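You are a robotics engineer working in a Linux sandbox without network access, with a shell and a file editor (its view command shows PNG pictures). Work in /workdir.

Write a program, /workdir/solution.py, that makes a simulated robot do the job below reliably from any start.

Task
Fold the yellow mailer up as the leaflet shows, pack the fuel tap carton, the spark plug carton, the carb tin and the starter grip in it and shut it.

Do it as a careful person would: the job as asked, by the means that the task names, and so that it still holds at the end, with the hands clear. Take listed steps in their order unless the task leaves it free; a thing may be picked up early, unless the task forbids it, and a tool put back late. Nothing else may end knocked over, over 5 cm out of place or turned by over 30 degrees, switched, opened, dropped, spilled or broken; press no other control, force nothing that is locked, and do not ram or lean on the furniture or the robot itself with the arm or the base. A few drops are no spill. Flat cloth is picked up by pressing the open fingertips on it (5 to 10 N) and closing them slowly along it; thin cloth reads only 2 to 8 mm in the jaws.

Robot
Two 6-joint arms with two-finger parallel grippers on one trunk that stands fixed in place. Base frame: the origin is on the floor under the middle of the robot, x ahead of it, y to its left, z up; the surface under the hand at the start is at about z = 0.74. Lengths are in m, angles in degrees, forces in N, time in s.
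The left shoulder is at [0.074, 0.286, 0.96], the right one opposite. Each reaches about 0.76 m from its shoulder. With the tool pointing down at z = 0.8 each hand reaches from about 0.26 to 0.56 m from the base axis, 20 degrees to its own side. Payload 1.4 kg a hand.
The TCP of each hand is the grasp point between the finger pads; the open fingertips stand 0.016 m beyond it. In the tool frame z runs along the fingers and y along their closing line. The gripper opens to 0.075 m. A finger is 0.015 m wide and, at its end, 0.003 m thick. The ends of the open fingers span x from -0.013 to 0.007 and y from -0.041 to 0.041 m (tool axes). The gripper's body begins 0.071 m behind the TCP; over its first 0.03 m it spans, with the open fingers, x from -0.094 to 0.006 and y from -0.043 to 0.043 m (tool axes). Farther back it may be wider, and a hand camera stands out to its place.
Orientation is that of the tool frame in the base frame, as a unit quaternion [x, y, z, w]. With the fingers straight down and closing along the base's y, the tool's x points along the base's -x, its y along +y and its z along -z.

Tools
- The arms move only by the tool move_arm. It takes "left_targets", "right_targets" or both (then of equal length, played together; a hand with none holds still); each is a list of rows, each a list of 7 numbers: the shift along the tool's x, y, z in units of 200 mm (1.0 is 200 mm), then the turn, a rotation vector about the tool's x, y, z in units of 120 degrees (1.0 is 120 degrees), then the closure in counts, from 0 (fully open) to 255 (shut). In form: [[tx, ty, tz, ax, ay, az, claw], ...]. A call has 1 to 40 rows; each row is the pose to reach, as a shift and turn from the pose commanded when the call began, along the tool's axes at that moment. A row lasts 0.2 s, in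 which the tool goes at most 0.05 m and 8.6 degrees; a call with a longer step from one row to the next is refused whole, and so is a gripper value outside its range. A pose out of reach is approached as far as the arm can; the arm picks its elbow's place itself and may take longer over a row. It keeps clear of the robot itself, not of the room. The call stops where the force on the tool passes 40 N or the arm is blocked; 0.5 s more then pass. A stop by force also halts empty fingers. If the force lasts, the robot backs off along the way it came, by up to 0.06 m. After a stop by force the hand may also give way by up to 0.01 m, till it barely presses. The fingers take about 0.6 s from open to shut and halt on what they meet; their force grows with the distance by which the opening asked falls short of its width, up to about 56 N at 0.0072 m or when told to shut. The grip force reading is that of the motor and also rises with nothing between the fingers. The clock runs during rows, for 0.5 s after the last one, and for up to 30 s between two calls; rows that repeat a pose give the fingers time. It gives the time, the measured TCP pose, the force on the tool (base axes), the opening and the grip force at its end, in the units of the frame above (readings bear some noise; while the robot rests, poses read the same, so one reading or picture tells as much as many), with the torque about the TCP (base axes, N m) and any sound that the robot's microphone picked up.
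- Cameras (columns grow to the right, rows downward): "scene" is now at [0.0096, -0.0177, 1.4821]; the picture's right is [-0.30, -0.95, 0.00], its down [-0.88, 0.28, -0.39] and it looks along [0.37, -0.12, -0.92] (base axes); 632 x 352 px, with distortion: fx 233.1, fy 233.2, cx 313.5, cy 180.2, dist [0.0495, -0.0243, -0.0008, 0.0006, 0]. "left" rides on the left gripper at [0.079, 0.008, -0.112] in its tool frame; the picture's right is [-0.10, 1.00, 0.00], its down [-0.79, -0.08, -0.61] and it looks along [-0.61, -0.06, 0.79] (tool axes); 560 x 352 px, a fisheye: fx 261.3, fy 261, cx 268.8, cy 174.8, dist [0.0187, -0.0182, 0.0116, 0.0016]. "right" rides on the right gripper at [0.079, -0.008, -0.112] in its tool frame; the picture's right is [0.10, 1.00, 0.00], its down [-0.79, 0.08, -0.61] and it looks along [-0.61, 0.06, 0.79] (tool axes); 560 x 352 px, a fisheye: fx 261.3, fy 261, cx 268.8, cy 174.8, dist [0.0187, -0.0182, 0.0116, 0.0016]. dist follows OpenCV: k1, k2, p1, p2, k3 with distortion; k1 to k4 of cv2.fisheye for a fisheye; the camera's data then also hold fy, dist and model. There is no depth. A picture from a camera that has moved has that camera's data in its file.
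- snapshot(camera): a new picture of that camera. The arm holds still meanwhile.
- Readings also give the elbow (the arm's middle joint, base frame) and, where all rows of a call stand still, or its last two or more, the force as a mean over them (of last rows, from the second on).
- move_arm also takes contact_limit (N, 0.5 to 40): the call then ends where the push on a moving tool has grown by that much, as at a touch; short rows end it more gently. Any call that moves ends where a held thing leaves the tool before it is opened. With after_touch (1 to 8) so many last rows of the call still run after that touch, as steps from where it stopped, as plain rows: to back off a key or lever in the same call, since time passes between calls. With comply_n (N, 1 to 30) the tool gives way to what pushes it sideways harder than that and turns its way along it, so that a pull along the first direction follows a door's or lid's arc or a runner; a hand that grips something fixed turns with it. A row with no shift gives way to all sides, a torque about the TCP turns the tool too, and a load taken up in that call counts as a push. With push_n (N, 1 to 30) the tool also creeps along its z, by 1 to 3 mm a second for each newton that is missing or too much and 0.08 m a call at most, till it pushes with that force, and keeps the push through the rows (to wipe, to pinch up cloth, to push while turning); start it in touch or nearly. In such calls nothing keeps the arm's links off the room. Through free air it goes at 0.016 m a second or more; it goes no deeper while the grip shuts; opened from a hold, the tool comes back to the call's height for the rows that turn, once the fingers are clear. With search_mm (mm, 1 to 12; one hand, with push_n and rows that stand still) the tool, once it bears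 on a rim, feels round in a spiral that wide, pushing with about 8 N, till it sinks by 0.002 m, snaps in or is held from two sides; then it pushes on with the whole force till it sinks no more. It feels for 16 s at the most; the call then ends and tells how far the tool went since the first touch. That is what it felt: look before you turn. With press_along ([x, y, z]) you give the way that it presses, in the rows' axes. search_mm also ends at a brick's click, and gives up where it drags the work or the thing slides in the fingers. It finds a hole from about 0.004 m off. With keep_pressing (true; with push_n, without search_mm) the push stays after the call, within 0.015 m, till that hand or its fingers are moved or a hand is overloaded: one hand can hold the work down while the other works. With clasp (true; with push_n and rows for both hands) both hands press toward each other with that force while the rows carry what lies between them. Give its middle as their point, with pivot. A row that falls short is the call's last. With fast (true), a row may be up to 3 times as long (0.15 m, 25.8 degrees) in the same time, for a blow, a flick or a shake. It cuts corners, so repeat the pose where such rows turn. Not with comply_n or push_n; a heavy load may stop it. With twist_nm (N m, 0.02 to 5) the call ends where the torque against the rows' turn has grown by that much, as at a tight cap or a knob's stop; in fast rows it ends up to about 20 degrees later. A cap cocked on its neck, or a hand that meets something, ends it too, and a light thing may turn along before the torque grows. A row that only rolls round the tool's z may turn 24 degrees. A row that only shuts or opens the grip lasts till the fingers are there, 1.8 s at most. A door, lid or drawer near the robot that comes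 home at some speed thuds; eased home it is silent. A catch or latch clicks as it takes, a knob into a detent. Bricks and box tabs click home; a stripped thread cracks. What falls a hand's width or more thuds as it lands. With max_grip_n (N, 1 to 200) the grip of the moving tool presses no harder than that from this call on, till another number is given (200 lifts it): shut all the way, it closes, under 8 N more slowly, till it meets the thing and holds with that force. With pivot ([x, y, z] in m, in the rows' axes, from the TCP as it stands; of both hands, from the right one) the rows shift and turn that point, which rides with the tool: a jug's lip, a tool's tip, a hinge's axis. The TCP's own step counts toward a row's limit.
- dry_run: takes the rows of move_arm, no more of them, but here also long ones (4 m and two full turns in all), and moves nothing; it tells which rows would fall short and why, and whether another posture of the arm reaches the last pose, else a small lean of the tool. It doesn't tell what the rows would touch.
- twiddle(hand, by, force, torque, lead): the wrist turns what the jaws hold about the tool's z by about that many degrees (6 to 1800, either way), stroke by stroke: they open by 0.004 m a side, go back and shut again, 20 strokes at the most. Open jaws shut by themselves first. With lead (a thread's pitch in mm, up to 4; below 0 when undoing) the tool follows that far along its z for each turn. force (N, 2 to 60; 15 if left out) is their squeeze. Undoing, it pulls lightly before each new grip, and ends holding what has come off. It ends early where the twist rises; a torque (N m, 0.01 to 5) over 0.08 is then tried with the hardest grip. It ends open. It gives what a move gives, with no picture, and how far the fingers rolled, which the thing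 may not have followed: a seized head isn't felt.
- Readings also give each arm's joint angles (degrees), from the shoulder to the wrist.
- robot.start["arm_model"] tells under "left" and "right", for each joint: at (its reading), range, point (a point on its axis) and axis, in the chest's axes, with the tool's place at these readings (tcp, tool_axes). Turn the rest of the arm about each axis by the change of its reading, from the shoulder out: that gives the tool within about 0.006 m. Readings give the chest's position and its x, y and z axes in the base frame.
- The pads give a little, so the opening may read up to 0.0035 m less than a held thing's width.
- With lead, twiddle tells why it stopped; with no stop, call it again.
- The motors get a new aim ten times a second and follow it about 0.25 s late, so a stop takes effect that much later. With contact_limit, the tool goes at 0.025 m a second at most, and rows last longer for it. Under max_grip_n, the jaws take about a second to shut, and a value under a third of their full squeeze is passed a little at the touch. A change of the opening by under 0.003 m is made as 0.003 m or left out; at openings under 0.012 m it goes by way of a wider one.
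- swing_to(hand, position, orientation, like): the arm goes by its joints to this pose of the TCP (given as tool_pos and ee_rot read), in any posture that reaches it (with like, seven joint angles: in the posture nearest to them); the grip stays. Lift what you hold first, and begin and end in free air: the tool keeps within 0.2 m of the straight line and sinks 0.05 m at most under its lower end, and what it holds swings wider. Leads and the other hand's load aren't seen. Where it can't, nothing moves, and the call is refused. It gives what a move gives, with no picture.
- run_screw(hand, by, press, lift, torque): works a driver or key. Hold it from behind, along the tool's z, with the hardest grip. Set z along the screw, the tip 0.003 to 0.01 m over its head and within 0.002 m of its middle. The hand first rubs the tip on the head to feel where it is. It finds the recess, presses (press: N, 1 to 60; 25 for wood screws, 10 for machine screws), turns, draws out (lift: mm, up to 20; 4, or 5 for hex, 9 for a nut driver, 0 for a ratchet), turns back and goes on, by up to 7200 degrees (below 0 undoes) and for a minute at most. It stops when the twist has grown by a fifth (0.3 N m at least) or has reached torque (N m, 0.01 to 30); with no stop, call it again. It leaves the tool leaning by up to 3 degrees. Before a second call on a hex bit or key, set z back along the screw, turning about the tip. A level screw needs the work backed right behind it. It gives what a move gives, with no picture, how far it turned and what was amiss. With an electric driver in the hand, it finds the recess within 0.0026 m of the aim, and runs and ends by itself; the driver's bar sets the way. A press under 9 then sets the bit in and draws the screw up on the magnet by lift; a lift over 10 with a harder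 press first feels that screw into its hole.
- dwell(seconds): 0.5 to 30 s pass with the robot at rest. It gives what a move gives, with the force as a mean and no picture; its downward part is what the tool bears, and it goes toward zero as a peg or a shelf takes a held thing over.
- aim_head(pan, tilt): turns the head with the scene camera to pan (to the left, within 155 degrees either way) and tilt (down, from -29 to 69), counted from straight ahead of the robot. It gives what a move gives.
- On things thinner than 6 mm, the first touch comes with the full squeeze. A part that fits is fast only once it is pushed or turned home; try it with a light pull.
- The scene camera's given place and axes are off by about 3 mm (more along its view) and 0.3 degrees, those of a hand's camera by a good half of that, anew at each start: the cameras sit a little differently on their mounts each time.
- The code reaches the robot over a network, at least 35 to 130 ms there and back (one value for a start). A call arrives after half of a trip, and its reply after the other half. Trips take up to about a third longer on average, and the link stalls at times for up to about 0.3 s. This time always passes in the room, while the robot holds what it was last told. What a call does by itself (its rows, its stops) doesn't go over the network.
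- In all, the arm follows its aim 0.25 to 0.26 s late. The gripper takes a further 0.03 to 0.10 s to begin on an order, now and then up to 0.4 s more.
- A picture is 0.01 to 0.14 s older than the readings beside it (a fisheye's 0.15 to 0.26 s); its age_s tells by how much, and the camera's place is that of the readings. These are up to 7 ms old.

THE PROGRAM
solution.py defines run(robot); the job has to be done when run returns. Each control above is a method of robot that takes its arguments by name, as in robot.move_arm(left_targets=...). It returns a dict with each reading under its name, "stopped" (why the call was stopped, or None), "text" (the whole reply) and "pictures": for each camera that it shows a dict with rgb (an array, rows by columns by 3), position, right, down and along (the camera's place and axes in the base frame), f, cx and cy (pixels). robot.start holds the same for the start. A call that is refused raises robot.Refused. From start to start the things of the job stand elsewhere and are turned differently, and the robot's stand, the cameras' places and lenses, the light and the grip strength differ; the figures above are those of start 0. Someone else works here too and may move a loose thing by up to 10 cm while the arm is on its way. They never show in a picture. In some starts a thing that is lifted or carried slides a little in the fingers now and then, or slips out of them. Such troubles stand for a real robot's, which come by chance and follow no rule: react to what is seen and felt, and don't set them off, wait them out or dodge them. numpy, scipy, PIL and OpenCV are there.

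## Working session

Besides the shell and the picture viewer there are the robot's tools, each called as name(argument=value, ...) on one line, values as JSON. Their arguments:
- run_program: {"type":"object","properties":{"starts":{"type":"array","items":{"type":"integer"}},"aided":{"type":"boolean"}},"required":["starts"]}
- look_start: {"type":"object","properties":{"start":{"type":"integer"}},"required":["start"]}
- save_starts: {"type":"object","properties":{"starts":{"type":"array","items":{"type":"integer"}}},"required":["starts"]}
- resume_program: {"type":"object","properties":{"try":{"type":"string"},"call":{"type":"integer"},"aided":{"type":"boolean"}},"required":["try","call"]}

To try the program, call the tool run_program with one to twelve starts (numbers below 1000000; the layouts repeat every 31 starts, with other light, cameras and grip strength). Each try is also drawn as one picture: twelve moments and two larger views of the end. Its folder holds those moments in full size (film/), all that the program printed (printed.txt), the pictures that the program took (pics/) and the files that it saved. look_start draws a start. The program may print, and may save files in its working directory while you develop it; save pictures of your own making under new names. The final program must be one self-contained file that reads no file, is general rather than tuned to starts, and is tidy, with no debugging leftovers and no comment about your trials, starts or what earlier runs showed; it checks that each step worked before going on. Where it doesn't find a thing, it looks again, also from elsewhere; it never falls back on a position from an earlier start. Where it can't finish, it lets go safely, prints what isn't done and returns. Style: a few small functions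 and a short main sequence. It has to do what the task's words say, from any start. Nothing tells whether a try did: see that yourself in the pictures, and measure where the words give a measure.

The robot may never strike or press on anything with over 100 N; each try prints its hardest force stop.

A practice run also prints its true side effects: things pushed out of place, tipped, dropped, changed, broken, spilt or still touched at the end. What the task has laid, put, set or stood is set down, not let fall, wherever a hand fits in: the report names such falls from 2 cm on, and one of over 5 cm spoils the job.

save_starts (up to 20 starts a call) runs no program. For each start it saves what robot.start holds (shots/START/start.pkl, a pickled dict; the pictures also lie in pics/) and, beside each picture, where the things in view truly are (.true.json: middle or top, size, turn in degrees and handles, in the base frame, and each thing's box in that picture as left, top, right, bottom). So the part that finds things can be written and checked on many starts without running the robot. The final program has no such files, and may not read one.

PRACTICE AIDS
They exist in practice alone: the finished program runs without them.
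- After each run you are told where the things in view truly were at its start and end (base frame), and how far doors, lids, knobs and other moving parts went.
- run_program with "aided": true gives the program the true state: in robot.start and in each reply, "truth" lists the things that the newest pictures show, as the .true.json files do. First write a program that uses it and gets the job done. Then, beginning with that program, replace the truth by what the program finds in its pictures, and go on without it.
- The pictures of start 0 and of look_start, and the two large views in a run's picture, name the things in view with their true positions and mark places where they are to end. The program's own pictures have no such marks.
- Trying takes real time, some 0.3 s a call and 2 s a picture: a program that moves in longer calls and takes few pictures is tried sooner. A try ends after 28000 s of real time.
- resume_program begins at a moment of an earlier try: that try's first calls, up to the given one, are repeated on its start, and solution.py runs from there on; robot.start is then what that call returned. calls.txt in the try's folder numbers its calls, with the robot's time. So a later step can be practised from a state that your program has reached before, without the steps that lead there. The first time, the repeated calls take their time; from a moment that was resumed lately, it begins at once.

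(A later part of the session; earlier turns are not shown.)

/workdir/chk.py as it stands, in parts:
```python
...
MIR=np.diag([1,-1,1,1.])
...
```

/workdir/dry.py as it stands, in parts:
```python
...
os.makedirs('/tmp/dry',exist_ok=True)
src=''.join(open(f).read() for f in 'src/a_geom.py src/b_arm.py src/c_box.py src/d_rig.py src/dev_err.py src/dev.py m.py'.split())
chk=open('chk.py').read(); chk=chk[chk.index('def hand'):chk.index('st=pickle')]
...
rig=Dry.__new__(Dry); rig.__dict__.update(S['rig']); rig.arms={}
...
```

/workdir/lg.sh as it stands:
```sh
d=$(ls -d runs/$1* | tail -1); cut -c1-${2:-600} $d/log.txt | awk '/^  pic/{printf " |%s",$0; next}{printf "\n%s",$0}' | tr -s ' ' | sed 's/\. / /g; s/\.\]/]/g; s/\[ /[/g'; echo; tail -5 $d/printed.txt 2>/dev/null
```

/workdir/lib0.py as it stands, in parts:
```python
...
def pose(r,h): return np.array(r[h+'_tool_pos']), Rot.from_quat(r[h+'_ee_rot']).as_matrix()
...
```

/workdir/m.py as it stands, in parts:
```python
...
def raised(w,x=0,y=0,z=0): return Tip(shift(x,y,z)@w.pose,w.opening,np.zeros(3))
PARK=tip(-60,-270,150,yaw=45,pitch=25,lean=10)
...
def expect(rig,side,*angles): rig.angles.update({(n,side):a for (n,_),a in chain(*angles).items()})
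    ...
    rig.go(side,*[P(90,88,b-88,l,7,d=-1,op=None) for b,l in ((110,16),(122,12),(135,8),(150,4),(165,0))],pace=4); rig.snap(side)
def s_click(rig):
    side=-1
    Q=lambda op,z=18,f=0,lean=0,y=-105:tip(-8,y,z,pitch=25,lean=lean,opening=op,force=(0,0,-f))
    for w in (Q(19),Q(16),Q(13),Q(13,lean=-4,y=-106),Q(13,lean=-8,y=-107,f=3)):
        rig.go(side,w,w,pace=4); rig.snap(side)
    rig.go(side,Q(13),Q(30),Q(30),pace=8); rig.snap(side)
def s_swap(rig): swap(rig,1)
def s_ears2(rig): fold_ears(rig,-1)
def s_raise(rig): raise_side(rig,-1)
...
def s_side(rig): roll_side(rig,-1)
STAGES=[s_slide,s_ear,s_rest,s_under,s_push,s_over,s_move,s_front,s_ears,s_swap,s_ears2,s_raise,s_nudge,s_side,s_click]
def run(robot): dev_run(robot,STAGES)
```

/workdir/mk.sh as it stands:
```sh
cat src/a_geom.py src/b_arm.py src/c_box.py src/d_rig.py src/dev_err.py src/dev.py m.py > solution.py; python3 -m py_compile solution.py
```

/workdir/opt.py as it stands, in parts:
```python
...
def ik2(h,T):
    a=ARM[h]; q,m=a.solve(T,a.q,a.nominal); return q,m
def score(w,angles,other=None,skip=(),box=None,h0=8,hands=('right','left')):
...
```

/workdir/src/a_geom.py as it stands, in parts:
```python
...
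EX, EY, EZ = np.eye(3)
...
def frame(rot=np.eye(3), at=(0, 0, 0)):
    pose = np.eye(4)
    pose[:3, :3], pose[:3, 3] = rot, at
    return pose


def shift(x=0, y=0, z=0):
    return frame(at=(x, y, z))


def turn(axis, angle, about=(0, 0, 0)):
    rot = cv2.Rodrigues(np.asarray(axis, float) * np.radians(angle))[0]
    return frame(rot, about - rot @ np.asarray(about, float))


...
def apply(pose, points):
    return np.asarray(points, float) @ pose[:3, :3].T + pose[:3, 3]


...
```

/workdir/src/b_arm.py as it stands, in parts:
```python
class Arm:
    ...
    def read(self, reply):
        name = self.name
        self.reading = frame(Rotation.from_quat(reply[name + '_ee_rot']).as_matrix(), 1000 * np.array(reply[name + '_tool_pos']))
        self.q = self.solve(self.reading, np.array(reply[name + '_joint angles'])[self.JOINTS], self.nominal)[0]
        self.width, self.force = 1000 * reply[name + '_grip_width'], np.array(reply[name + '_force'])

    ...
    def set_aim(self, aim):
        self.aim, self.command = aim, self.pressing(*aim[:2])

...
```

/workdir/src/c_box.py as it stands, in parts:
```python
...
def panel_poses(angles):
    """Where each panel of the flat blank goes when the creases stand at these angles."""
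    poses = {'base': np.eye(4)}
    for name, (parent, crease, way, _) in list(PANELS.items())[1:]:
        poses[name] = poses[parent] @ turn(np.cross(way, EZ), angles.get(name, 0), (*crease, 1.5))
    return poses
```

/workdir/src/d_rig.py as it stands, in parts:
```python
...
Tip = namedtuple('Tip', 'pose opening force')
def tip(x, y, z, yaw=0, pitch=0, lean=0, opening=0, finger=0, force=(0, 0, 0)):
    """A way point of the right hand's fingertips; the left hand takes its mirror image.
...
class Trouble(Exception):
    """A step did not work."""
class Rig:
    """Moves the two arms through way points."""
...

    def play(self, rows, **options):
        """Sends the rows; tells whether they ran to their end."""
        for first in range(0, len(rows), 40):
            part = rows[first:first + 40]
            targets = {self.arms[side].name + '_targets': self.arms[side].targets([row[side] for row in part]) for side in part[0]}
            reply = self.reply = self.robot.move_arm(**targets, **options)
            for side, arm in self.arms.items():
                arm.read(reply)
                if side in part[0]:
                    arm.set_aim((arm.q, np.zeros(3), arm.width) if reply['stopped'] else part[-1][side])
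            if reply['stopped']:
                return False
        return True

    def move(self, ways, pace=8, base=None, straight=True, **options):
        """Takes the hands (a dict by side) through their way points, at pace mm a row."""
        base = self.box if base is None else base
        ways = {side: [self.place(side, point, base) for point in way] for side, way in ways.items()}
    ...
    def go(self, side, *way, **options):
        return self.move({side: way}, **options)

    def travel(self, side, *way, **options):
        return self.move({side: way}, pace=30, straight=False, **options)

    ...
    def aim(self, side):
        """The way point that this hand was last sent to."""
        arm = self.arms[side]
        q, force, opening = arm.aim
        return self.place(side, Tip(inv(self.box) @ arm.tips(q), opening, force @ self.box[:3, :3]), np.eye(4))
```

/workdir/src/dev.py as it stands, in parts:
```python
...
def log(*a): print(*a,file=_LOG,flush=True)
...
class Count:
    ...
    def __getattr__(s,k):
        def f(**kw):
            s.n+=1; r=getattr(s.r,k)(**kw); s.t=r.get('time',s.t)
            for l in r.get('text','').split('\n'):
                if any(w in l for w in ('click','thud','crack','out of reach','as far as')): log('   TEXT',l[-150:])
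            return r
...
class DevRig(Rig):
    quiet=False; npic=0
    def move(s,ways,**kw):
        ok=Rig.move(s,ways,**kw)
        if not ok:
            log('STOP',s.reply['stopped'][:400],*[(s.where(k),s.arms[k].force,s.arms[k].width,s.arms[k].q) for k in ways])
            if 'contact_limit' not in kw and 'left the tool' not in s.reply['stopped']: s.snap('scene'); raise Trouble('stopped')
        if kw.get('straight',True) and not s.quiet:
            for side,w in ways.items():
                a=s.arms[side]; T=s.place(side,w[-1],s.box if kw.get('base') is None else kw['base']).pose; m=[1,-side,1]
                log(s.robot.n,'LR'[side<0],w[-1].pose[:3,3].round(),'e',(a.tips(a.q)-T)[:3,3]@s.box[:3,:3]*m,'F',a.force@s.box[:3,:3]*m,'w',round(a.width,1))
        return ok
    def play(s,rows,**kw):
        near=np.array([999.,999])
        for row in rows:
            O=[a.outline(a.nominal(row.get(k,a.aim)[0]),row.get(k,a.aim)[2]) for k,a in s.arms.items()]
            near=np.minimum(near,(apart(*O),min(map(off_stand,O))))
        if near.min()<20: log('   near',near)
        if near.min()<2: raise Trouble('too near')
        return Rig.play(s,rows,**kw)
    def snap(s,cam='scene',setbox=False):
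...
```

```bash
cd /workdir
python3 - <<'E'
s=open('m.py').read()
s=s.replace("def s_swap",'''def WALL(op,roll=0,f=0):
    w=tip(-8,-105,28,pitch=25,opening=op,force=(0,0,-f))
    return w._replace(pose=turn(EX,roll,(0,-110,0))@w.pose)
def s_grab(rig):
    rig.go(-1,WALL(30),WALL(0),WALL(0,f=6),pace=8,max_grip_n=20)
    H=raised(rig.aim(1))._replace(opening=36)
    rig.go(1,H,H,pace=8); rig.go(1,raised(H,0,-10,55),pace=10); rig.travel(1,PARK); rig.snap(1,True)
def s_lidback(rig):
    def P(a,f=0): return tip(*apply(panel_poses({'back':90,'lid':a})['lid'],(215,-40,4)),yaw=25,pitch=45,force=(f,0,-f*np.sin(np.radians(-a))))
    rig.travel(1,P(20)); rig.go(1,P(0),P(-15,2),P(-36,3.5),pace=8); rig.snap(1)
    rig.go(1,P(-15),P(10),pace=10); rig.travel(1,PARK); rig.snap(1,True)
def s_left(rig):
    side=1
    P=on_chain; U=lambda y,z=3:tip(-35,y,z,pitch=15,lean=55)
    rig.travel(side,U(-270,70)); rig.go(-side,WALL(0,6),pace=3); rig.go(side,U(-262,8),U(-258),U(-228),pace=5); rig.snap(side)
    rig.move({side:[P(16,0,0,55,0.5),P(22,3,3,55,1.5)],-side:[WALL(0,1),WALL(0,f=8)]},pace=5); rig.snap(side,True)
    rig.go(side,*[P(a,b,b,55,f) for a,b,f in ((30,7,2),(45,9,2.4),(60,10,2.6),(75,10,2.8),(90,12,3.2))],pace=8); rig.snap(side)
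    expect(rig,side,90,70,20)
    rig.go(side,P(90,30,15,40,4.3),P(90,45,15,25,5,-.5,op=70),P(90,60,15,20,5.5,-1,op=70),P(90,75,15,18,6,-1,op=None),pace=5); rig.snap(side)
    expect(rig,side,90,90,90)
    rig.go(side,*[P(90,88,b-88,l,7,d=-1,op=None) for b,l in ((110,16),(122,12),(135,8),(150,4),(165,0))],pace=4); rig.snap(side)
    Q=lambda op,z=18,f=0,lean=0,y=-105:tip(-8,y,z,pitch=25,lean=lean,opening=op,force=(0,0,-f))
    rig.go(side,Q(18,lean=-5,y=-105,f=3),Q(14,lean=-10,y=-107,f=3),Q(14,lean=-10,y=-107,f=3),pace=3); rig.snap(side)
    rig.go(side,Q(30),Q(30),Q(30,90),pace=8); rig.travel(1,PARK); rig.snap(side,True)
def s_swap''')
s=s.replace("s_side,s_click]","s_side,s_click,s_grab,s_lidback,s_left]")
open('m.py','w').write(s)
s=open('src/d_rig.py').read()
old=s[s.index("    def play("):s.index("    def move(")]
s=s.replace(old,'''    def play(self, rows, **options):
        """Sends the rows; tells whether they ran to their end."""
        while rows:
            part = rows[:40]
            targets = {self.arms[side].name + '_targets': self.arms[side].targets([row[side] for row in part]) for side in part[0]}
            reply = self.reply = self.robot.move_arm(**targets, **options)
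            for side, arm in self.arms.items():
                arm.read(reply)
                if side in part[0]:
                    arm.set_aim((arm.q, np.zeros(3), arm.width) if reply['stopped'] else part[-1][side])
            slip = re.search(r'row (\\d+).*left the tool', reply['stopped'] or '')
            if reply['stopped'] and not slip:
                return False
            rows = rows[min(int(slip[1]), len(part) - 1) if slip else 40:]
        return True

''')
open('src/d_rig.py','w').write(s)
s=open('src/a_geom.py').read()
s="import re\n"+s
open('src/a_geom.py','w').write(s)
s=open('src/dev.py').read()
s=s.replace("'as far as')","'as far as','left the tool')")
open('src/dev.py','w').write(s)
E
sh mk.sh; cat dry.py; python3 dry.py 044 14 2>&1 | tail -40
```

```text
"dry.py STAGE_FROM [STAGE_TO]: plays the stages without the robot and prints clearances"
import sys,pickle,glob,os
os.makedirs('/tmp/dry',exist_ok=True)
src=''.join(open(f).read() for f in 'src/a_geom.py src/b_arm.py src/c_box.py src/d_rig.py src/dev_err.py src/dev.py m.py'.split())
chk=open('chk.py').read(); chk=chk[chk.index('def hand'):chk.index('st=pickle')]
st=pickle.load(open('shots/20/start.pkl','rb'))
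S=pickle.load(open(glob.glob(f'runs/{sys.argv[1]}*/states.pkl')[0],'rb')); S=[s for s in S if s['stage']==int(sys.argv[2])][0]
os.chdir('/tmp/dry'); exec(src+chk)
np.set_printoptions(precision=0,suppress=True)
class Fake:
    n=0
    def __getattr__(s,k): return lambda **kw:{}
class Dry(Rig):
    robot=Fake(); follow=None
    def snap(s,*a,**k): pass
    def play(s,rows,**kw):
        worst={}; near=np.array([999.,999])
        for i,row in enumerate(rows):
            O=[a.outline(a.nominal(row.get(k,a.aim)[0]),row.get(k,a.aim)[2]) for k,a in s.arms.items()]
            near=np.minimum(near,(apart(*O),min(map(off_stand,O))))
            if i%2 and i<len(rows)-1: continue
            for side,(q,f,op) in row.items():
                P,kind=hand(op,6); P=apply(inv(s.box)@s.arms[side].actual(q)[0],P)
                B=s.arms[side].outline(s.arms[side].actual(q),op)[32:]; C=apply(inv(s.box),B[:,:3])
                for n,pose in panel_poses(s.angles).items():
                    d=pdist(apply(inv(pose),P),PANELS[n][3]); d2=(pdist(apply(inv(pose),C),PANELS[n][3])-B[:,3]).min()
                    v=(d.min(),kind[d.argmin()][0]) if d.min()<d2 else (d2,'w')
                    key='LR'[side<0]+':'+sh(n)
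                    if v[0]<worst.get(key,(99,))[0]: worst[key]=(*v,i)
        for side,aim in rows[-1].items(): s.arms[side].set_aim(aim); s.arms[side].q=aim[0]
        lim=min(np.abs(r[k][0][:,None]-s.arms[k].range).min() for r in rows for k in r)
        print(*['LR'[k<0]+str(s.where(k)) for k in rows[-1]],len(rows),f'near{near}' if near.min()<25 else '',f'lim{lim:.0f}' if lim<6 else '',*[f'{k}={v[0]:.0f}{v[1]}@{v[2]}' for k,v in sorted(worst.items(),key=lambda t:t[1][0]) if v[0]<(6 if v[1]=='f' else 15)])
        return True
rig=Dry.__new__(Dry); rig.__dict__.update(S['rig']); rig.arms={}
for k,d in S['arms'].items(): rig.arms[k]=a=Arm.__new__(Arm); a.__dict__.update(d)
for a in sys.argv[3:]:
    if '=' in a: exec(a)
for f in STAGES[S['stage']:]:
    print('==',f.__name__)
    try: f(rig)
    except Trouble as e: print('TROUBLE',e); break
== s_click
R[  -8. -105.   18.] 3   R:Ri=-1f@0 R:Ro=2f@0 R:Rt=2f@0 R:RFe=6f@2
R[  -8. -105.   18.] 2   R:Ri=-1f@0 R:Ro=3f@0 R:Rt=3f@0 R:RFe=4f@0
R[  -8. -105.   18.] 2   R:Ri=-1f@0 R:Ro=1f@0 R:Rt=1f@0 R:RFe=3f@0 R:RBe=5f@0
R[  -8. -106.   18.] 2   R:Ri=-1f@0 R:Ro=-1f@0 R:Rt=-1f@0 R:RFe=2f@0 R:RBe=5f@0
R[  -8. -107.   18.] 4   R:Ro=-1f@0 R:Ri=-1f@0 R:Rt=-1f@0 R:RFe=1f@2 R:RBe=4f@2
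R[  -8. -105.   18.] 4   R:Ri=-1f@2 R:Ro=-1f@0 R:Rt=-1f@0 R:RFe=2f@0 R:RBe=5f@0
== s_grab
R[  -8. -105.   28.] 6   R:Rt=-1f@2 R:Ri=-1f@0 R:Ro=-1f@2 R:RFe=0f@2 R:RBe=5f@2
L[-73. -70.  35.] 6   L:front=-0f@0
L[-73. -80.  90.] 6  
L[ -60. -270.  150.] 8  
== s_lidback
L[ 35. -40. 144.] 9  
L[115. -40. 135.] 11   L:lid=-1f@6 L:tuck=-1f@6 L:Lw=5b@10
L[ 49. -40. 148.] 8   L:lid=-1f@4 L:tuck=-1f@4 L:Lw=12b@0
L[ -60. -270.  150.] 9  
== s_left
L[ -35. -270.   70.] 10  
R[  -8. -108.   28.] 8   R:Ro=-1f@6 R:Ri=-1f@0 R:RFe=-1f@6 R:Rt=-1f@0 R:RBe=5f@7
L[ -35. -228.    3.] 21   L:Li=-1f@20
L[  -8. -214.   45.] R[  -8. -105.   28.] 15   R:Ro=-1f@0 R:RFe=-1f@2 R:Ri=-1f@6 R:Rt=-1f@14 L:Li=2f@0 R:RBe=5f@14
L[ -8. -93. 113.] 21  
L[ -8. -84.  62.] 17   L:Lo=1f@16 L:Lt=4f@16 L:Li=5f@16
L[ -8. -99.  23.] 13   L:Lo=0f@12 L:Lt=0f@12 L:LFe=4f@12
L[  -8. -107.   18.] 6   L:Lo=-1f@4 L:LFe=-1f@2 L:Lt=-1f@4 L:Li=0f@4 L:LBe=4f@4
L[  -8. -105.   90.] 12   L:LFe=-1f@0 L:Lo=3f@0 L:Lt=3f@0 L:Li=5f@0
L[ -60. -270.  150.] 13  
```

resume_program(try="runs/044_start20", call=186, aided=true)

```text
start 20: the program ran to its end; ended at 547 s after 31 calls; force stops 0; side effects: kit mailer right side is still touched; kit mailer right inner is still touched; picture: runs/045_start20/film.png
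truly, at the start (base frame, m): yellow mailer middle [0.411, -0.061, 0.741], turned -89.0 degrees; fuel tap carton middle [0.423, -0.414, 0.751], turned -45.0 degrees; yellow mailer inside top [0.415, -0.061, 0.743], turned -89.0 degrees; spark plug carton middle [0.306, 0.289, 0.751], turned 96.0 degrees; carb tin middle [0.548, -0.286, 0.749], turned -132.0 degrees; starter grip middle [0.581, 0.199, 0.749], turned 118.0 degrees; yellow mailer left front ear middle [0.312, 0.072, 0.741], turned to -0.0 degrees (shut 90.0, open 0.0); yellow mailer front wall middle [0.313, -0.063, 0.741], turned to 0.0 degrees (shut 90.0, open 0.0); yellow mailer left outer wall middle [0.409, 0.079, 0.741], turned to 0.0 degrees (shut 90.0, open 0.0); yellow mailer left wall top middle [0.408, 0.114, 0.741], turned to 0.0 degrees (shut 90.0, open 0.0); yellow mailer left inner wall middle [0.408, 0.148, 0.741], turned to 0.0 degrees (shut 90.0, open 0.0); yellow mailer right front ear middle [0.316, -0.198, 0.741], turned to -0.0 degrees (shut 90.0, open 0.0); yellow mailer right outer wall middle [0.413, -0.201, 0.741], turned to 0.0 degrees (shut 90.0, open 0.0); yellow mailer right wall top middle [0.414, -0.236, 0.741], turned to 0.0 degrees (shut 90.0, open 0.0); yellow mailer left back ear middle [0.506, 0.075, 0.741], turned to 0.0 degrees (shut 90.0, open 0.0); yellow mailer right inner wall middle [0.414, -0.27, 0.741], turned to 0.0 degrees (shut 90.0, open 0.0)
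truly, at the end (base frame, m): yellow mailer middle [0.443, -0.005, 0.741], turned -90.0 degrees; fuel tap carton middle [0.423, -0.414, 0.751], turned -45.0 degrees; yellow mailer inside top [0.447, -0.006, 0.743], turned -90.0 degrees; spark plug carton middle [0.306, 0.289, 0.751], turned 96.0 degrees; carb tin middle [0.548, -0.286, 0.749], turned -132.0 degrees; starter grip middle [0.583, 0.172, 0.749], turned 119.0 degrees; yellow mailer right inner wall middle [0.443, -0.107, 0.774], turned to 99.6 degrees (shut 90.0, open 0.0); yellow mailer right outer wall middle [0.443, -0.114, 0.773], turned to 90.4 degrees (shut 90.0, open 0.0); yellow mailer right front ear middle [0.406, -0.11, 0.772], turned to 90.0 degrees (shut 90.0, open 0.0); yellow mailer right wall top middle [0.443, -0.11, 0.805], turned to 80.7 degrees (shut 90.0, open 0.0); yellow mailer front wall middle [0.377, -0.005, 0.773], turned to 89.8 degrees (shut 90.0, open 0.0); yellow mailer right lid wing middle [0.523, -0.127, 0.87], turned to 1.3 degrees (shut 90.0, open 0.0); yellow mailer back wall middle [0.511, -0.006, 0.773], turned to 87.8 degrees (shut 90.0, open 0.0); yellow mailer left inner wall middle [0.444, 0.192, 0.789], turned to 0.6 degrees (shut 90.0, open 0.0); yellow mailer lid middle [0.524, -0.006, 0.868], turned to -7.8 degrees (shut 90.0, open 0.0); yellow mailer left wall top middle [0.444, 0.162, 0.773], turned to 0.3 degrees (shut 90.0, open 0.0)
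truly, parts that move: yellow mailer left front ear turns from 90 (shut) to 0 (open) degrees: -0 at the start, -0 to 101.3 on the way, 101.2 at the end; yellow mailer front wall turns from 90 (shut) to 0 (open) degrees: 0 at the start, 0 to 90.9 on the way, 89.8 at the end; yellow mailer left outer wall turns from 90 (shut) to 0 (open) degrees: 0 at the start, 0 to 27.9 on the way, 27.9 at the end; yellow mailer left wall top turns from 90 (shut) to 0 (open) degrees: 0 at the start, -0.1 to 8.5 on the way, 0.3 at the end; yellow mailer left inner wall turns from 90 (shut) to 0 (open) degrees: 0 at the start, 0 to 7.5 on the way, 0.6 at the end; yellow mailer right front ear turns from 90 (shut) to 0 (open) degrees: -0 at the start, -0 to 102.7 on the way, 90 at the end; yellow mailer right outer wall turns from 90 (shut) to 0 (open) degrees: 0 at the start, 0 to 90.5 on the way, 90.4 at the end; yellow mailer right wall top turns from 90 (shut) to 0 (open) degrees: 0 at the start, 0 to 97.8 on the way, 80.7 at the end
```

```bash
cd /workdir && sh lg.sh 045
```

```text
187 R [-8 -105 28] e [-1.4 -0 -3.7] F [-0.7 -0.1 4.3] w 9.1
188 L [-73 -70 35] e [21.2 17.2 22.5] F [0.9 0.2 -0.3] w 35.9
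189 L [-73 -80 90] e [16.6 13.8 21.2] F [0.3 0.1 -1.2] w 35.9 | pic0 Rt=81
== stage 15 s_grab done at call 192
194 L [115 -40 135] e [17.2 6.5 44.8] F [-4.4 -1.4 0.5] w 0.0 | pic1 lid=-22 front=90 back=84
196 L [49 -40 148] e [12.5 8.1 35.3] F [0.9 0.2 -0.5] w 0.0 | pic2 back=88 lid=-8
== stage 16 s_lidback done at call 199
201 R [-8 -108 28] e [-0.3 -0.8 -2.2] F [0 1.2 1.1] w 9.1
202 L [-35 -228 3] e [29 14.2 9.7] F [1.5 -2.7 -0.6] w 0.0 | pic3 box[3 -12 7 0 3] Lt=1 Lo=3
204 L [-8 -214 45] e [21 18.3 16.4] F [-0.3 -0.2 -2.3] w 0.0
204 R [-8 -105 28] e [-0.6 -8.8 -3.7] F [2 0 4.7] w 9.1 | pic4 box[7 -11 1 -2 0] Li=8 Lt=8 Lo=26
206 L [-8 -93 113] e [9.9 16.9 28.3] F [0.6 -0.3 0 ] w 0.0 | pic5 
208 L [-8 -84 62] e [0 2.1 6.5] F [-0.8 -0.7 1.1] w 55.5 | pic6 Lo=28 Lt=0
210 L [-8 -99 23] e [18.4 16.3 25.2] F [-1.5 -1.7 0.1] w 22.4 | pic7 
212 L [-8 -107 18] e [16.9 16.8 21.7] F [-2 0.1 -0.3] w 13.5 | pic8 LBe=90 Li=0
214 L [-8 -105 90] e [17 13.2 25.9] F [-0.4 -0.1 -1.5] w 30.0 | pic9 
== stage 17 s_left done at call 217
```

```bash
cd /workdir && cp m.py /tmp/m_keep.py && python3 - <<'E'
s=open('m.py').read()
old=s[s.index("def s_click"):s.index("def WALL")]
s=s.replace(old,'''def s_click(rig):
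    side=-1
    Q=lambda op,z=18,f=0,lean=0,y=-105:tip(-8,y,z,pitch=25,lean=lean,opening=op,force=(0,0,-f))
    for w in (Q(19),Q(16),Q(13)):
        rig.go(side,w,w,pace=4); log(rig.reply['left_force'],rig.reply['left_tool_pos'])
    log(rig.robot.dwell(seconds=2)['left_force'])
    raise Trouble('x')
''')
open('m.py','w').write(s)
E
sh mk.sh; cp /tmp/m_keep.py m.py
```

```text
(no output)
```

resume_program(try="runs/044_start20", call=173, aided=true)

```text
start 20: the program ran to its end; ended at 485 s after 5 calls; force stops 0; side effects: kit mailer front is still touched; picture: runs/046_start20/film.png
truly, at the start (base frame, m): yellow mailer middle [0.411, -0.061, 0.741], turned -89.0 degrees; fuel tap carton middle [0.423, -0.414, 0.751], turned -45.0 degrees; yellow mailer inside top [0.415, -0.061, 0.743], turned -89.0 degrees; spark plug carton middle [0.306, 0.289, 0.751], turned 96.0 degrees; carb tin middle [0.548, -0.286, 0.749], turned -132.0 degrees; starter grip middle [0.581, 0.199, 0.749], turned 118.0 degrees; yellow mailer left front ear middle [0.312, 0.072, 0.741], turned to -0.0 degrees (shut 90.0, open 0.0); yellow mailer front wall middle [0.313, -0.063, 0.741], turned to 0.0 degrees (shut 90.0, open 0.0); yellow mailer left outer wall middle [0.409, 0.079, 0.741], turned to 0.0 degrees (shut 90.0, open 0.0); yellow mailer left wall top middle [0.408, 0.114, 0.741], turned to 0.0 degrees (shut 90.0, open 0.0); yellow mailer left inner wall middle [0.408, 0.148, 0.741], turned to 0.0 degrees (shut 90.0, open 0.0); yellow mailer right front ear middle [0.316, -0.198, 0.741], turned to -0.0 degrees (shut 90.0, open 0.0); yellow mailer right outer wall middle [0.413, -0.201, 0.741], turned to 0.0 degrees (shut 90.0, open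 0.0); yellow mailer right wall top middle [0.414, -0.236, 0.741], turned to 0.0 degrees (shut 90.0, open 0.0); yellow mailer left back ear middle [0.506, 0.075, 0.741], turned to 0.0 degrees (shut 90.0, open 0.0); yellow mailer right inner wall middle [0.414, -0.27, 0.741], turned to 0.0 degrees (shut 90.0, open 0.0)
truly, at the end (base frame, m): yellow mailer middle [0.437, 0.005, 0.742], turned -89.0 degrees; fuel tap carton middle [0.423, -0.414, 0.751], turned -45.0 degrees; yellow mailer inside top [0.441, 0.005, 0.743], turned -89.0 degrees; spark plug carton middle [0.306, 0.289, 0.751], turned 96.0 degrees; carb tin middle [0.548, -0.286, 0.749], turned -132.0 degrees; starter grip middle [0.583, 0.172, 0.749], turned 119.0 degrees; yellow mailer right inner wall middle [0.439, -0.096, 0.776], turned to 107.3 degrees (shut 90.0, open 0.0); yellow mailer right outer wall middle [0.44, -0.103, 0.773], turned to 89.7 degrees (shut 90.0, open 0.0); yellow mailer right front ear middle [0.403, -0.101, 0.772], turned to 89.6 degrees (shut 90.0, open 0.0); yellow mailer right wall top middle [0.44, -0.1, 0.806], turned to 69.8 degrees (shut 90.0, open 0.0); yellow mailer left front ear middle [0.397, 0.103, 0.772], turned to 101.3 degrees (shut 90.0, open 0.0); yellow mailer right back ear middle [0.478, -0.099, 0.774], turned to 89.6 degrees (shut 90.0, open 0.0); yellow mailer front wall middle [0.371, 0.003, 0.773], turned to 90.5 degrees (shut 90.0, open 0.0); yellow mailer left outer wall middle [0.433, 0.145, 0.742], turned to 0.3 degrees (shut 90.0, open 0.0); yellow mailer left back ear middle [0.473, 0.11, 0.774], turned to 91.3 degrees (shut 90.0, open 0.0); yellow mailer left wall top middle [0.432, 0.18, 0.742], turned to -0.1 degrees (shut 90.0, open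 0.0)
truly, parts that move: yellow mailer left front ear turns from 90 (shut) to 0 (open) degrees: -0 at the start, -0 to 101.3 on the way, 101.3 at the end; yellow mailer front wall turns from 90 (shut) to 0 (open) degrees: 0 at the start, 0 to 90.9 on the way, 90.5 at the end; yellow mailer left outer wall turns from 90 (shut) to 0 (open) degrees: 0 at the start, 0 to 0.3 on the way, 0.3 at the end; yellow mailer left wall top turns from 90 (shut) to 0 (open) degrees: 0 at the start, -0.1 to 0 on the way, -0.1 at the end; yellow mailer left inner wall turns from 90 (shut) to 0 (open) degrees: 0 at the start, 0 to 0.1 on the way, 0.1 at the end; yellow mailer right front ear turns from 90 (shut) to 0 (open) degrees: -0 at the start, -0 to 102.7 on the way, 89.6 at the end; yellow mailer right outer wall turns from 90 (shut) to 0 (open) degrees: 0 at the start, 0 to 90.5 on the way, 89.7 at the end; yellow mailer right wall top turns from 90 (shut) to 0 (open) degrees: 0 at the start, 0 to 97.8 on the way, 69.8 at the end
```

```bash
cd /workdir && sh lg.sh 046
```

```text
174 R [-8 -105 18] e [-6.8 4.4 5.7] F [-2.5 -0.5 5.4] w 20.1
[-0.2, 0.8, 11.7] [0.3634, 0.0682, 0.7966]
175 R [-8 -105 18] e [-6.8 3.9 5.6] F [-1.9 -1.2 5.3] w 17.7
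[-0.5, -0.3, 9.9] [0.3634, 0.0682, 0.7966]
 TEXT stopped in row 2 (right hand): the held thing left the tool; the commanded pose is now the measured one
177 R [-8 -105 18] e [-0.4 0.1 1.5] F [-0.8 -0.2 0.2] w 13.1
[-0.2, -0.6, 1.1] [0.3662, 0.068, 0.7992]
[0.2, -0.2, 0.8]
TROUBLE x
```

```bash
cd /workdir
python3 - <<'E'
s=open('src/d_rig.py').read()
old=s[s.index("    def play("):s.index("    def move(")]
s=s.replace(old,'''    def play(self, rows, **options):
        """Sends the rows; tells whether they ran to their end. Card that slides out of the jaws is no reason to stop."""
        while rows:
            part = rows[:40]
            targets = {self.arms[side].name + '_targets': self.arms[side].targets([row[side] for row in part]) for side in part[0]}
            reply = self.reply = self.robot.move_arm(**targets, **options)
            stop = reply['stopped'] or ''
            at = re.search(r'row (\\d+)', stop)
            done = min(int(at[1]), len(part)) if at else len(part)
            aims = {side: part[done - 1].get(side, arm.aim) for side, arm in self.arms.items()}
            for side, arm in self.arms.items():
                arm.read(reply)
                arm.set_aim((arm.q, np.zeros(3), aims[side][2]) if stop else aims[side])
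            if stop and 'left the tool' not in stop:
                return False
            if stop:
                self.play([{side: [a + (b - a) * share for a, b in zip(arm.aim, aims[side])] for side, arm in self.arms.items()}
                           for share in (0.25, 0.5, 0.75, 1)])
            rows = rows[done:]
        return True

''')
open('src/d_rig.py','w').write(s)
s=open('m.py').read()
old=s[s.index("def s_click"):s.index("def WALL")]
s=s.replace(old,'''def click(rig,side):
    Q=lambda op,z=18,f=0,lean=0,y=-105:tip(-8,y,z,pitch=25,lean=lean,opening=op,force=(0,0,-f))
    rig.go(side,Q(20,lean=-6,y=-104,f=3),Q(15,lean=-11,y=-107,f=3),Q(15,lean=-11,y=-107,f=3),pace=3); rig.snap(side)
    rig.go(side,Q(30),Q(30),pace=8)
def s_click(rig): click(rig,-1)
''')
old=s[s.index("    Q=lambda op,z=18,f=0,lean=0,y=-105:tip(-8,y,z,pitch=25,lean=lean,opening=op,force=(0,0,-f))\n    rig.go(side,Q(18"):s.index("def s_swap")]
s=s.replace(old,'''    click(rig,side); rig.go(side,WALL(30),raised(WALL(30),z=70)); rig.travel(1,PARK); rig.snap(side,True)
''')
open('m.py','w').write(s)
E
sh mk.sh
```

```text
(no output)
```

resume_program(try="runs/044_start20", call=173, aided=true)

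```text
start 20: the program ran to its end; ended at 545 s after 38 calls; force stops 0; side effects: kit mailer right side is still touched; kit mailer right inner is still touched; picture: runs/047_start20/film.png
truly, at the start (base frame, m): yellow mailer middle [0.411, -0.061, 0.741], turned -89.0 degrees; fuel tap carton middle [0.423, -0.414, 0.751], turned -45.0 degrees; yellow mailer inside top [0.415, -0.061, 0.743], turned -89.0 degrees; spark plug carton middle [0.306, 0.289, 0.751], turned 96.0 degrees; carb tin middle [0.548, -0.286, 0.749], turned -132.0 degrees; starter grip middle [0.581, 0.199, 0.749], turned 118.0 degrees; yellow mailer left front ear middle [0.312, 0.072, 0.741], turned to -0.0 degrees (shut 90.0, open 0.0); yellow mailer front wall middle [0.313, -0.063, 0.741], turned to 0.0 degrees (shut 90.0, open 0.0); yellow mailer left outer wall middle [0.409, 0.079, 0.741], turned to 0.0 degrees (shut 90.0, open 0.0); yellow mailer left wall top middle [0.408, 0.114, 0.741], turned to 0.0 degrees (shut 90.0, open 0.0); yellow mailer left inner wall middle [0.408, 0.148, 0.741], turned to 0.0 degrees (shut 90.0, open 0.0); yellow mailer right front ear middle [0.316, -0.198, 0.741], turned to -0.0 degrees (shut 90.0, open 0.0); yellow mailer right outer wall middle [0.413, -0.201, 0.741], turned to 0.0 degrees (shut 90.0, open 0.0); yellow mailer right wall top middle [0.414, -0.236, 0.741], turned to 0.0 degrees (shut 90.0, open 0.0); yellow mailer left back ear middle [0.506, 0.075, 0.741], turned to 0.0 degrees (shut 90.0, open 0.0); yellow mailer right inner wall middle [0.414, -0.27, 0.741], turned to 0.0 degrees (shut 90.0, open 0.0)
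truly, at the end (base frame, m): yellow mailer middle [0.449, -0.004, 0.741], turned -92.0 degrees; fuel tap carton middle [0.423, -0.414, 0.751], turned -45.0 degrees; yellow mailer inside top [0.453, -0.004, 0.743], turned -92.0 degrees; spark plug carton middle [0.306, 0.289, 0.751], turned 96.0 degrees; carb tin middle [0.548, -0.286, 0.749], turned -132.0 degrees; starter grip middle [0.583, 0.172, 0.749], turned 119.0 degrees; yellow mailer right inner wall middle [0.446, -0.105, 0.775], turned to 100.9 degrees (shut 90.0, open 0.0); yellow mailer right outer wall middle [0.446, -0.112, 0.773], turned to 90.4 degrees (shut 90.0, open 0.0); yellow mailer right front ear middle [0.409, -0.108, 0.772], turned to 90.0 degrees (shut 90.0, open 0.0); yellow mailer right wall top middle [0.446, -0.108, 0.805], turned to 79.5 degrees (shut 90.0, open 0.0); yellow mailer front wall middle [0.382, -0.002, 0.773], turned to 89.0 degrees (shut 90.0, open 0.0); yellow mailer back wall middle [0.517, -0.006, 0.773], turned to 87.6 degrees (shut 90.0, open 0.0); yellow mailer right lid wing middle [0.526, -0.127, 0.87], turned to 1.4 degrees (shut 90.0, open 0.0); yellow mailer lid middle [0.53, -0.006, 0.868], turned to -7.9 degrees (shut 90.0, open 0.0); yellow mailer left wall top middle [0.452, 0.101, 0.805], turned to 76.6 degrees (shut 90.0, open 0.0); yellow mailer left inner wall middle [0.452, 0.098, 0.775], turned to 102.6 degrees (shut 90.0, open 0.0)
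truly, parts that move: yellow mailer left front ear turns from 90 (shut) to 0 (open) degrees: -0 at the start, -0 to 101.3 on the way, 89.6 at the end; yellow mailer front wall turns from 90 (shut) to 0 (open) degrees: 0 at the start, 0 to 90.8 on the way, 89 at the end; yellow mailer left outer wall turns from 90 (shut) to 0 (open) degrees: 0 at the start, 0 to 90.4 on the way, 89.7 at the end; yellow mailer left wall top turns from 90 (shut) to 0 (open) degrees: 0 at the start, -0.1 to 96.2 on the way, 76.6 at the end; yellow mailer left inner wall turns from 90 (shut) to 0 (open) degrees: 0 at the start, 0 to 109.3 on the way, 102.6 at the end; yellow mailer right front ear turns from 90 (shut) to 0 (open) degrees: -0 at the start, -0 to 92.1 on the way, 90 at the end; yellow mailer right outer wall turns from 90 (shut) to 0 (open) degrees: 0 at the start, 0 to 90.4 on the way, 90.4 at the end; yellow mailer right wall top turns from 90 (shut) to 0 (open) degrees: 0 at the start, 0 to 97.8 on the way, 79.5 at the end
```

```bash
cd /workdir && sh lg.sh 047
```

```text
 TEXT stopped in row 6 (right hand): the held thing left the tool; the commanded pose is now the measured one
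175 R [-8 -107 18] e [-4.1 0.7 2.1] F [-2.3 -1.3 6.6] w 15.0 | pic0 box[2 1 0 0 0] Ri=105 Rt=75
177 R [-8 -105 18] e [-1.4 0.4 -2.6] F [-0.8 -0.1 -0.6] w 29.6
== stage 14 s_click done at call 178
 TEXT heard: click, click
179 R [-8 -105 28] e [-3.4 0.1 -4.4] F [2 0.7 4.3] w 8.9
180 L [-73 -70 35] e [-3.8 -2.2 -4.9] F [1 0.1 -0.4] w 35.7
181 L [-73 -80 90] e [-3.4 -0.5 -5.1] F [0.7 0.4 -0.9] w 35.7 | pic1 box[0 2 0 1 0] Ri=101 Rt=80 front=89
== stage 15 s_grab done at call 184
186 L [115 -40 135] e [-3.9 1.6 -4.8] F [-3.7 -0.4 1.4] w 0.0 | pic2 box[3 1 1 -2 0] lid=-23 RBe=90 back=84
188 L [49 -40 148] e [-1.9 0.1 -7.2] F [1.8 0.8 0.1] w 0.0 | pic3 box[3 -0 0 -2 0] back=87 lid=-8 LFe=91
== stage 16 s_lidback done at call 191
193 R [-8 -108 28] e [-2.4 -1.1 -3.4] F [0.5 0.7 0.9] w 8.9
194 L [-35 -228 3] e [-1.7 -1.2 -1.5] F [-0.2 -0.3 -0.4] w 0.0 | pic4 box[-0 -1 9 1 4]
196 L [-8 -214 45] e [-3.6 0.7 -2.7] F [-0.1 -0.1 -1.8] w 0.0
196 R [-8 -105 28] e [-2.4 -7.2 -5.1] F [-1.3 -2.8 7.2] w 8.9 | pic5 box[8 -9 1 -2 0] Li=8 Lt=9 Lo=16
198 L [-8 -93 113] e [-5.6 2.4 -3 ] F [-1.3 -2.3 1 ] w 0.0 | pic6 Li=11 Lt=13 Lo=90
200 L [-8 -84 62] e [-11.9 -5.3 -11.2] F [-0.7 -0.3 2.4] w 55.7 | pic7 Lt=92 Li=14 Lo=84
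202 L [-8 -99 23] e [-13 1.9 -3.7] F [-3.2 -2.6 4.1] w 24.1 | pic8 LFe=90 Li=66 Lo=89 Lt=96 LBe=90
 TEXT stopped in row 6 (left hand): the held thing left the tool; the commanded pose is now the measured one
205 L [-8 -107 18] e [-5.6 2.9 1.4] F [-4.4 -6.1 9.8] w 12.7 | pic9 box[3 -2 0 -1 0] Lo=90 Li=106 Lt=74
207 L [-8 -105 18] e [-2.9 -3.2 -7 ] F [-0.5 0.3 -0.1] w 30.0
208 L [-8 -105 98] e [-2.7 -2.4 -8 ] F [-1.1 -0.2 -0.4] w 30.0 | pic10 box[2 -2 0 -1 0] Lt=76 Li=103
== stage 17 s_left done at call 211
```

```bash
cd /workdir && cat opt.py; cat t.py; cat chk.py | head -40; python3 -c "
import pickle
st=pickle.load(open('shots/20/start.pkl','rb')); print(st['arm_model']['right']['range'])"
```

```text
"orientation search for both arms; fn(**kw)->Tip or list of (Tip,angles)"
import pickle,itertools,numpy as np
exec(open('chk.py').read())
def sh(n): return n if isinstance(n,str) else 'LR'[n[1]<0]+{'front ear':'Fe','back ear':'Be'}.get(n[0],n[0][0])
BOX=shift(410,0,740)
def ik2(h,T):
    a=ARM[h]; q,m=a.solve(T,a.q,a.nominal); return q,m
def score(w,angles,other=None,skip=(),box=None,h0=8,hands=('right','left')):
    "angles are given for the right hand's view"
    box=BOX if box is None else box
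    T=w.pose@shift(z=-16); P,kind=hand(w.opening,h0); P=apply(T,P); sc={}; poses=panel_poses(angles)
    sc['table']=P[kind!='finger',2].min()-5
    for n,pose in poses.items():
        d=pdist(apply(inv(pose),P),PANELS[n][3]); 
        if n in skip: d=d[kind!='finger']-5; k=kind[kind!='finger']
        else: d=d-np.where(kind=='finger',-3,5); k=kind
        sc[sh(n)+':'+k[d.argmin()][0]]=d.min()
    for h in hands:
        M=MIR if h=='left' else np.eye(4); a=ARM[h]; q,m=ik2(h,box@M@T@M)
        if m>1: sc['reach'+h[0]]=-99; break
        l=np.abs(q[:,None]-a.range).min(1); sc[f'j{l.argmin()}{h[0]}']=l.min()*2-10
        O=a.outline(a.nominal(q),w.opening); sc['stand'+h[0]]=off_stand(O)-15
        C=apply(M@inv(box),O[32:,:3]); sc['wtable'+h[0]]=(C[:,2]-O[32:,3]).min()-5
        for n in ('lid','tuck',('wing',1),('wing',-1),('inner',-1),('inner',1),'front'): sc[sh(n)+':w'+h[0]]=(pdist(apply(inv(poses[n]),C),PANELS[n][3])-O[32:,3]).min()-5
        if other is not None:
            g='left' if h=='right' else 'right'; M2=MIR if g=='left' else np.eye(4); key=(g,other.pose.tobytes(),box.tobytes())
            if key not in CACHE: b=ARM[g]; CACHE[key]=b.outline(b.nominal(ik2(g,box@M2@other.pose@shift(z=-16)@M2)[0]),other.opening)
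            sc['arms'+h[0]]=apart(O,CACHE[key])-15
    return sc
CACHE={}
def show(name,w,angles,**k):
    sc=score(w,angles,**k); print(name,*[f'{n}={v:.0f}' for n,v in sorted(sc.items(),key=lambda t:t[1])[:4]])
def best(name,fn,angles,n=4,opts={},**grid):
    R=[]
    for v in itertools.product(*grid.values()):
        sc=score(fn(**dict(zip(grid,v))),angles,**opts); k=min(sc,key=sc.get); R.append((round(sc[k]),v,k))
    print(name,list(grid),*[f'{s}:{v}{k}' for s,v,k in sorted(R,key=lambda t:-t[0])[:n]])
def path(name,fn,steps,grid,bonus=lambda k:0,opts={}):
    "fn(step,**kw)->(Tip,angles); widest path over the grid"
    from scipy import ndimage as ni
    keys=list(grid); shape=[len(grid[k]) for k in keys]; S=[];K=[]
    for s in steps:
        R=[]
        for v in itertools.product(*grid.values()):
            sc=score(*fn(s,**dict(zip(keys,v))),**opts); sc={k:x+bonus(k) for k,x in sc.items()}; k=min(sc,key=sc.get); R.append((sc[k],k))
        S.append(np.array([r[0] for r in R]).reshape(shape)); K.append(np.array([r[1] for r in R]).reshape(shape))
    C=[np.exp(-np.clip(s,-30,30)/5) for s in S]; V=[C[0]]
    for c in C[1:]: V.append(c+ni.minimum_filter(V[-1],3,mode='nearest'))
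    i=np.unravel_index(V[-1].argmin(),shape); out=[]
    for n in range(len(steps))[::-1]:
        out.append(f'{steps[n]}:{tuple(grid[k][j] for k,j in zip(keys,i))}{S[n][i]:.0f}{K[n][i]}')
        if n:
            sl=tuple(slice(max(0,j-1),j+2) for j in i); sub=V[n-1][sl]; d=np.unravel_index(sub.argmin(),sub.shape); i=tuple(s.start+j for s,j in zip(sl,d))
    print(name,keys,*out[::-1],sep='\n  ')
exec(open('opt.py').read()); s=open('m.py').read(); exec(s[s.index('def moment'):s.index('def on(')]); exec(s[s.index('def on_lid'):s.index('def slide2')])
BOX=shift(333,10,740)
H=tip(-18,25,2,yaw=90,lean=-24,pitch=22)
for th,r,y,*k in PUSH1:
    A=dict(back=th,lid=moment('back',th)*(1-63/r)/15,front=30)
    show(str(th),on_lid(th,r,y,22,lean=62,pitch=-4),A,other=H,h0=30,hands=['left']); show('   holder',H,A,h0=30,hands=['right'])
H=tip(20,-170,2,lean=22)
for th,r,y,k,*l in PUSH2:
    A=dict(back=th,lid=moment('back',th,62)*(1-63/r)/15,front=30)
    show(str(th),on_lid(th,r,y,62,lean=(l+[66])[0],pitch=-8),A,other=H,h0=30,hands=['left']); show('   holder',H,A,h0=30,hands=['right'])
"offline clearance checker"
import pickle,numpy as np
exec(open('src/a_geom.py').read()+open('src/b_arm.py').read()+open('src/c_box.py').read()+open('src/d_rig.py').read())
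np.set_printoptions(precision=0,suppress=True,linewidth=200)
def hand(op,h0=12):
    P=[]
    for h in np.arange(h0,88,6.):
        x0=max(-94,-5-0.84*h-max(0,h-35)*0.6); t=min(23,2.5+0.29*h)
        for x in np.linspace(x0,6,int((6-x0)/7)+2):
            for y in (0,t):
                for s in (1,-1): P.append((x,s*(op/2+y),16-h))
    n=len(P)
    for z in (-71,-86,-101):
        for x in np.linspace(-94,6,12):
            for y in np.linspace(-45,45,10):
                if z==-71 or abs(y)==45 or x in(-94,6): P.append((x,y,z))
    for z in np.arange(-110,-200,-12):
        for a in np.arange(0,6.28,0.4): P.append((-44+34*np.cos(a),34*np.sin(a),z))
    m=len(P)
    for x in np.arange(10,70,10): P+= [(x,8,-108),(x,-8,-108)]
    for u in (-21,-10,0,10,21):
        for v in (-21,-10,0,10,21):
            for w in (0,-12,-24): P.append(np.array([79,0,-112])+u*np.array([0.79,0,0.61])+v*EY+w*np.array([-0.61,0,0.79]))
    return np.array(P),np.array(['finger']*n+['body']*(m-n)+['cam']*(len(P)-m))
def pdist(P,poly):
    A=np.array(poly,float); B=np.roll(A,-1,0); E=B-A; d=P[:,None,:2]-A
    t=np.clip((d*E).sum(2)/(E*E).sum(1),0,1); de=np.linalg.norm(d-t[...,None]*E,axis=2).min(1)
    cr=((A[:,1]>P[:,1:2])!=(B[:,1]>P[:,1:2]))&(P[:,:1]<A[:,0]+(P[:,1:2]-A[:,1])*E[:,0]/(E[:,1]+1e-12))
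    return np.hypot(np.where(cr.sum(1)%2,0,de),P[:,2]-1.5)-1.5
st=pickle.load(open('shots/20/start.pkl','rb')); ARM={h:Arm(st,h) for h in SIDE}
MIR=np.diag([1,-1,1,1.])
def ik(h,T):
    a=ARM[h]; q,m=a.solve(T,a.q,a.nominal); return q,m,np.abs(q[:,None]-a.range).min(1)
def check(w,angles={},other=None,box=shift(380,0,740),skip=(),show=True,h0=12,name=''):
    T,op=w.pose@shift(z=-16),w.opening; P,kind=hand(op,h0); P=apply(T,P); out={}
    for n,pose in panel_poses(angles).items():
        if n in skip: continue
        d=pdist(apply(inv(pose),P),PANELS[n][3]); out[n]=(d.min(),kind[d.argmin()])
    q,m,lim=ik('right',box@T); O=ARM['right'].outline(ARM['right'].nominal(q),op)
    r=dict(miss=m,lim=lim.min(),stand=off_stand(O),table=(O[14:,2]-O[14:,3]).min()-740,xmax=(O[:,0]+O[:,3]).max())
[[-148.0, 173.0], [-88.0, 118.0], [0.0, 0.0], [2.0, 175.0], [-88.0, 88.0], [2.0, 178.0], [-118.0, 118.0]]
```

```bash
cd /workdir && cat > t.py <<'E'
exec(open('opt.py').read())
BUILT={'front':90,'back':88,**{(n,s):90 for n in('front ear','back ear','outer','top','inner') for s in(1,-1)}}
def pinch(panel,A,point,d,flip=1,op=0):
    z=np.array([*d,0.]); y=flip*EZ
    return Tip(panel_poses(A)[panel]@frame(np.c_[np.cross(y,z),y,z],(*point,1.5)),op,np.zeros(3))
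def lim(w,box):
    o=[]
    for h in('right','left'):
        M=MIR if h=='left' else np.eye(4); a=ARM[h]; q,m=ik2(h,box@M@w.pose@shift(z=-16)@M); o.append((q,m))
    return o
for X in (350,400,440):
  box=shift(X,0,740)
  for g in (45,60,75,90):
    for flip in (1,-1):
      out=[]
      for th in (0,30,60,90,110,130):
        A={**BUILT,'lid':-5,'tuck':th}; w=pinch('tuck',A,(290,-62),(-np.cos(np.radians(g)),np.sin(np.radians(g))),flip)
        sc=score(w,A,skip=('tuck',),box=box); k=min(sc,key=sc.get); out.append(f'{sc[k]:.0f}{k}')
      print(X,g,flip,*out)
E
python3 t.py
```

```text
350 45 1 33lid:f 33lid:f 33lid:f -7j3l -99reachr -99reachr
350 45 -1 14j5r 14j5r 24j5r -3j3r -99reachr -99reachr
350 60 1 31lid:f 31lid:f 31lid:f -99reachr -99reachr -99reachr
350 60 -1 12j5r 15j5r 12Rw:f 4j3r -99reachr -99reachr
350 75 1 20j4r 28lid:f 28lid:f -8j3l -99reachr -99reachr
350 75 -1 -99reachr 1j5r 2Rw:f 3Rw:f -99reachr -99reachr
350 90 1 3j4l 4j4l 6j4l -8j3l -99reachr -99reachr
350 90 -1 -99reachr -99reachr -99reachr -6Rw:b -6Rw:b -6Rw:b
400 45 1 11j3l 33lid:f 33lid:f 5j3l -99reachr -99reachr
400 45 -1 17j5r 18j5r 26j5r 11j3r -99reachr -99reachr
400 60 1 31lid:f 31lid:f 31lid:f 4j3l -99reachr -99reachr
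400 60 -1 15j5r 18j5r 12Rw:f 5Rw:f -99reachr -99reachr
400 75 1 19j4r 28lid:f 28lid:f 7j3l -99reachr -99reachr
400 75 -1 -5j5r 5j5r 2Rw:f 3Rw:f -8j3l -99reachr
400 90 1 1j4l 2j4l 3j4l 4j4l -99reachr -99reachr
400 90 -1 -99reachr -99reachr -99reachr -6Rw:b -6Rw:b -6Rw:b
440 45 1 -99reachr 33lid:f 33lid:f 14j3l -99reachr -99reachr
440 45 -1 10j3l 20j5r 28j5r 23j3r -99reachr -99reachr
440 60 1 21j3l 31lid:f 31lid:f 15j3l -99reachr -99reachr
440 60 -1 18j5r 20j5r 12Rw:f 5Rw:f -99reachr -99reachr
440 75 1 19j4r 28j4l 28lid:f 19j3l -99reachr -99reachr
440 75 -1 -1j5r 5Rw:f 2Rw:f 3Rw:f -2Rw:b -99reachr
440 90 1 -1j4l 1j4l 2j4l 2j4l -99reachr -99reachr
440 90 -1 -99reachr -99reachr -99reachr -6Rw:b -6Rw:b -6Rw:b
```

```bash
cd /workdir && sed -i '/^for X in/,$d' t.py && cp t.py t0.py && cat >> t.py <<'E'
for X in (400,440):
  box=shift(X,0,740)
  for b in (45,60,75,90):
    for flip in (1,-1):
      out=[]
      for th in (0,30,60,90,100,110):
        A={**BUILT,'lid':-8,'tuck':55,('wing',1):th,('wing',-1):th}; w=pinch(('wing',-1),A,(205,-97.4-28),(-np.cos(np.radians(b)),np.sin(np.radians(b))),flip)
        sc=score(w,A,skip=(('wing',-1),),box=box,other=w); k=min(sc,key=sc.get); out.append(f'{sc[k]:.0f}{k}')
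      print(X,b,flip,*out)
E
python3 t.py
```

```text
400 45 1 27lid:f 19tuck:f 4tuck:f 2tuck:f -0armsr -48armsr
400 45 -1 31lid:f -99reachr -99reachr -99reachr -99reachr -99reachr
400 60 1 31lid:f 31lid:f 18tuck:f 3tuck:f -12armsr -51armsr
400 60 -1 33lid:f -99reachr -99reachr -99reachr -99reachr -99reachr
400 75 1 16j4r 34lid:f 34lid:f 23tuck:f -12armsr -36armsr
400 75 -1 17j4r -99reachr -99reachr -99reachr -99reachr -99reachr
400 90 1 -99reachr 21j3r 12j3r 4Ro:c -1front:c -51armsr
400 90 -1 -99reachr -99reachr -99reachr -99reachr -99reachr -99reachr
440 45 1 6j3l 19tuck:f 4tuck:f 2tuck:f 0tuck:b -42armsr
440 45 -1 21j3l -99reachr -99reachr -99reachr -99reachr -99reachr
440 60 1 23j3l 31lid:f 18tuck:f 3tuck:f -5armsl -56armsr
440 60 -1 32j3l -99reachr -99reachr -99reachr -99reachr -99reachr
440 75 1 16j4r 34lid:f 34lid:f 23tuck:f -5armsr -45armsr
440 75 -1 17j4r -99reachr -99reachr -99reachr -99reachr -99reachr
440 90 1 -99reachr 33j3r 22j3r 4Ro:c -1front:c -55armsr
440 90 -1 -99reachr -99reachr -99reachr -99reachr -99reachr -99reachr
```

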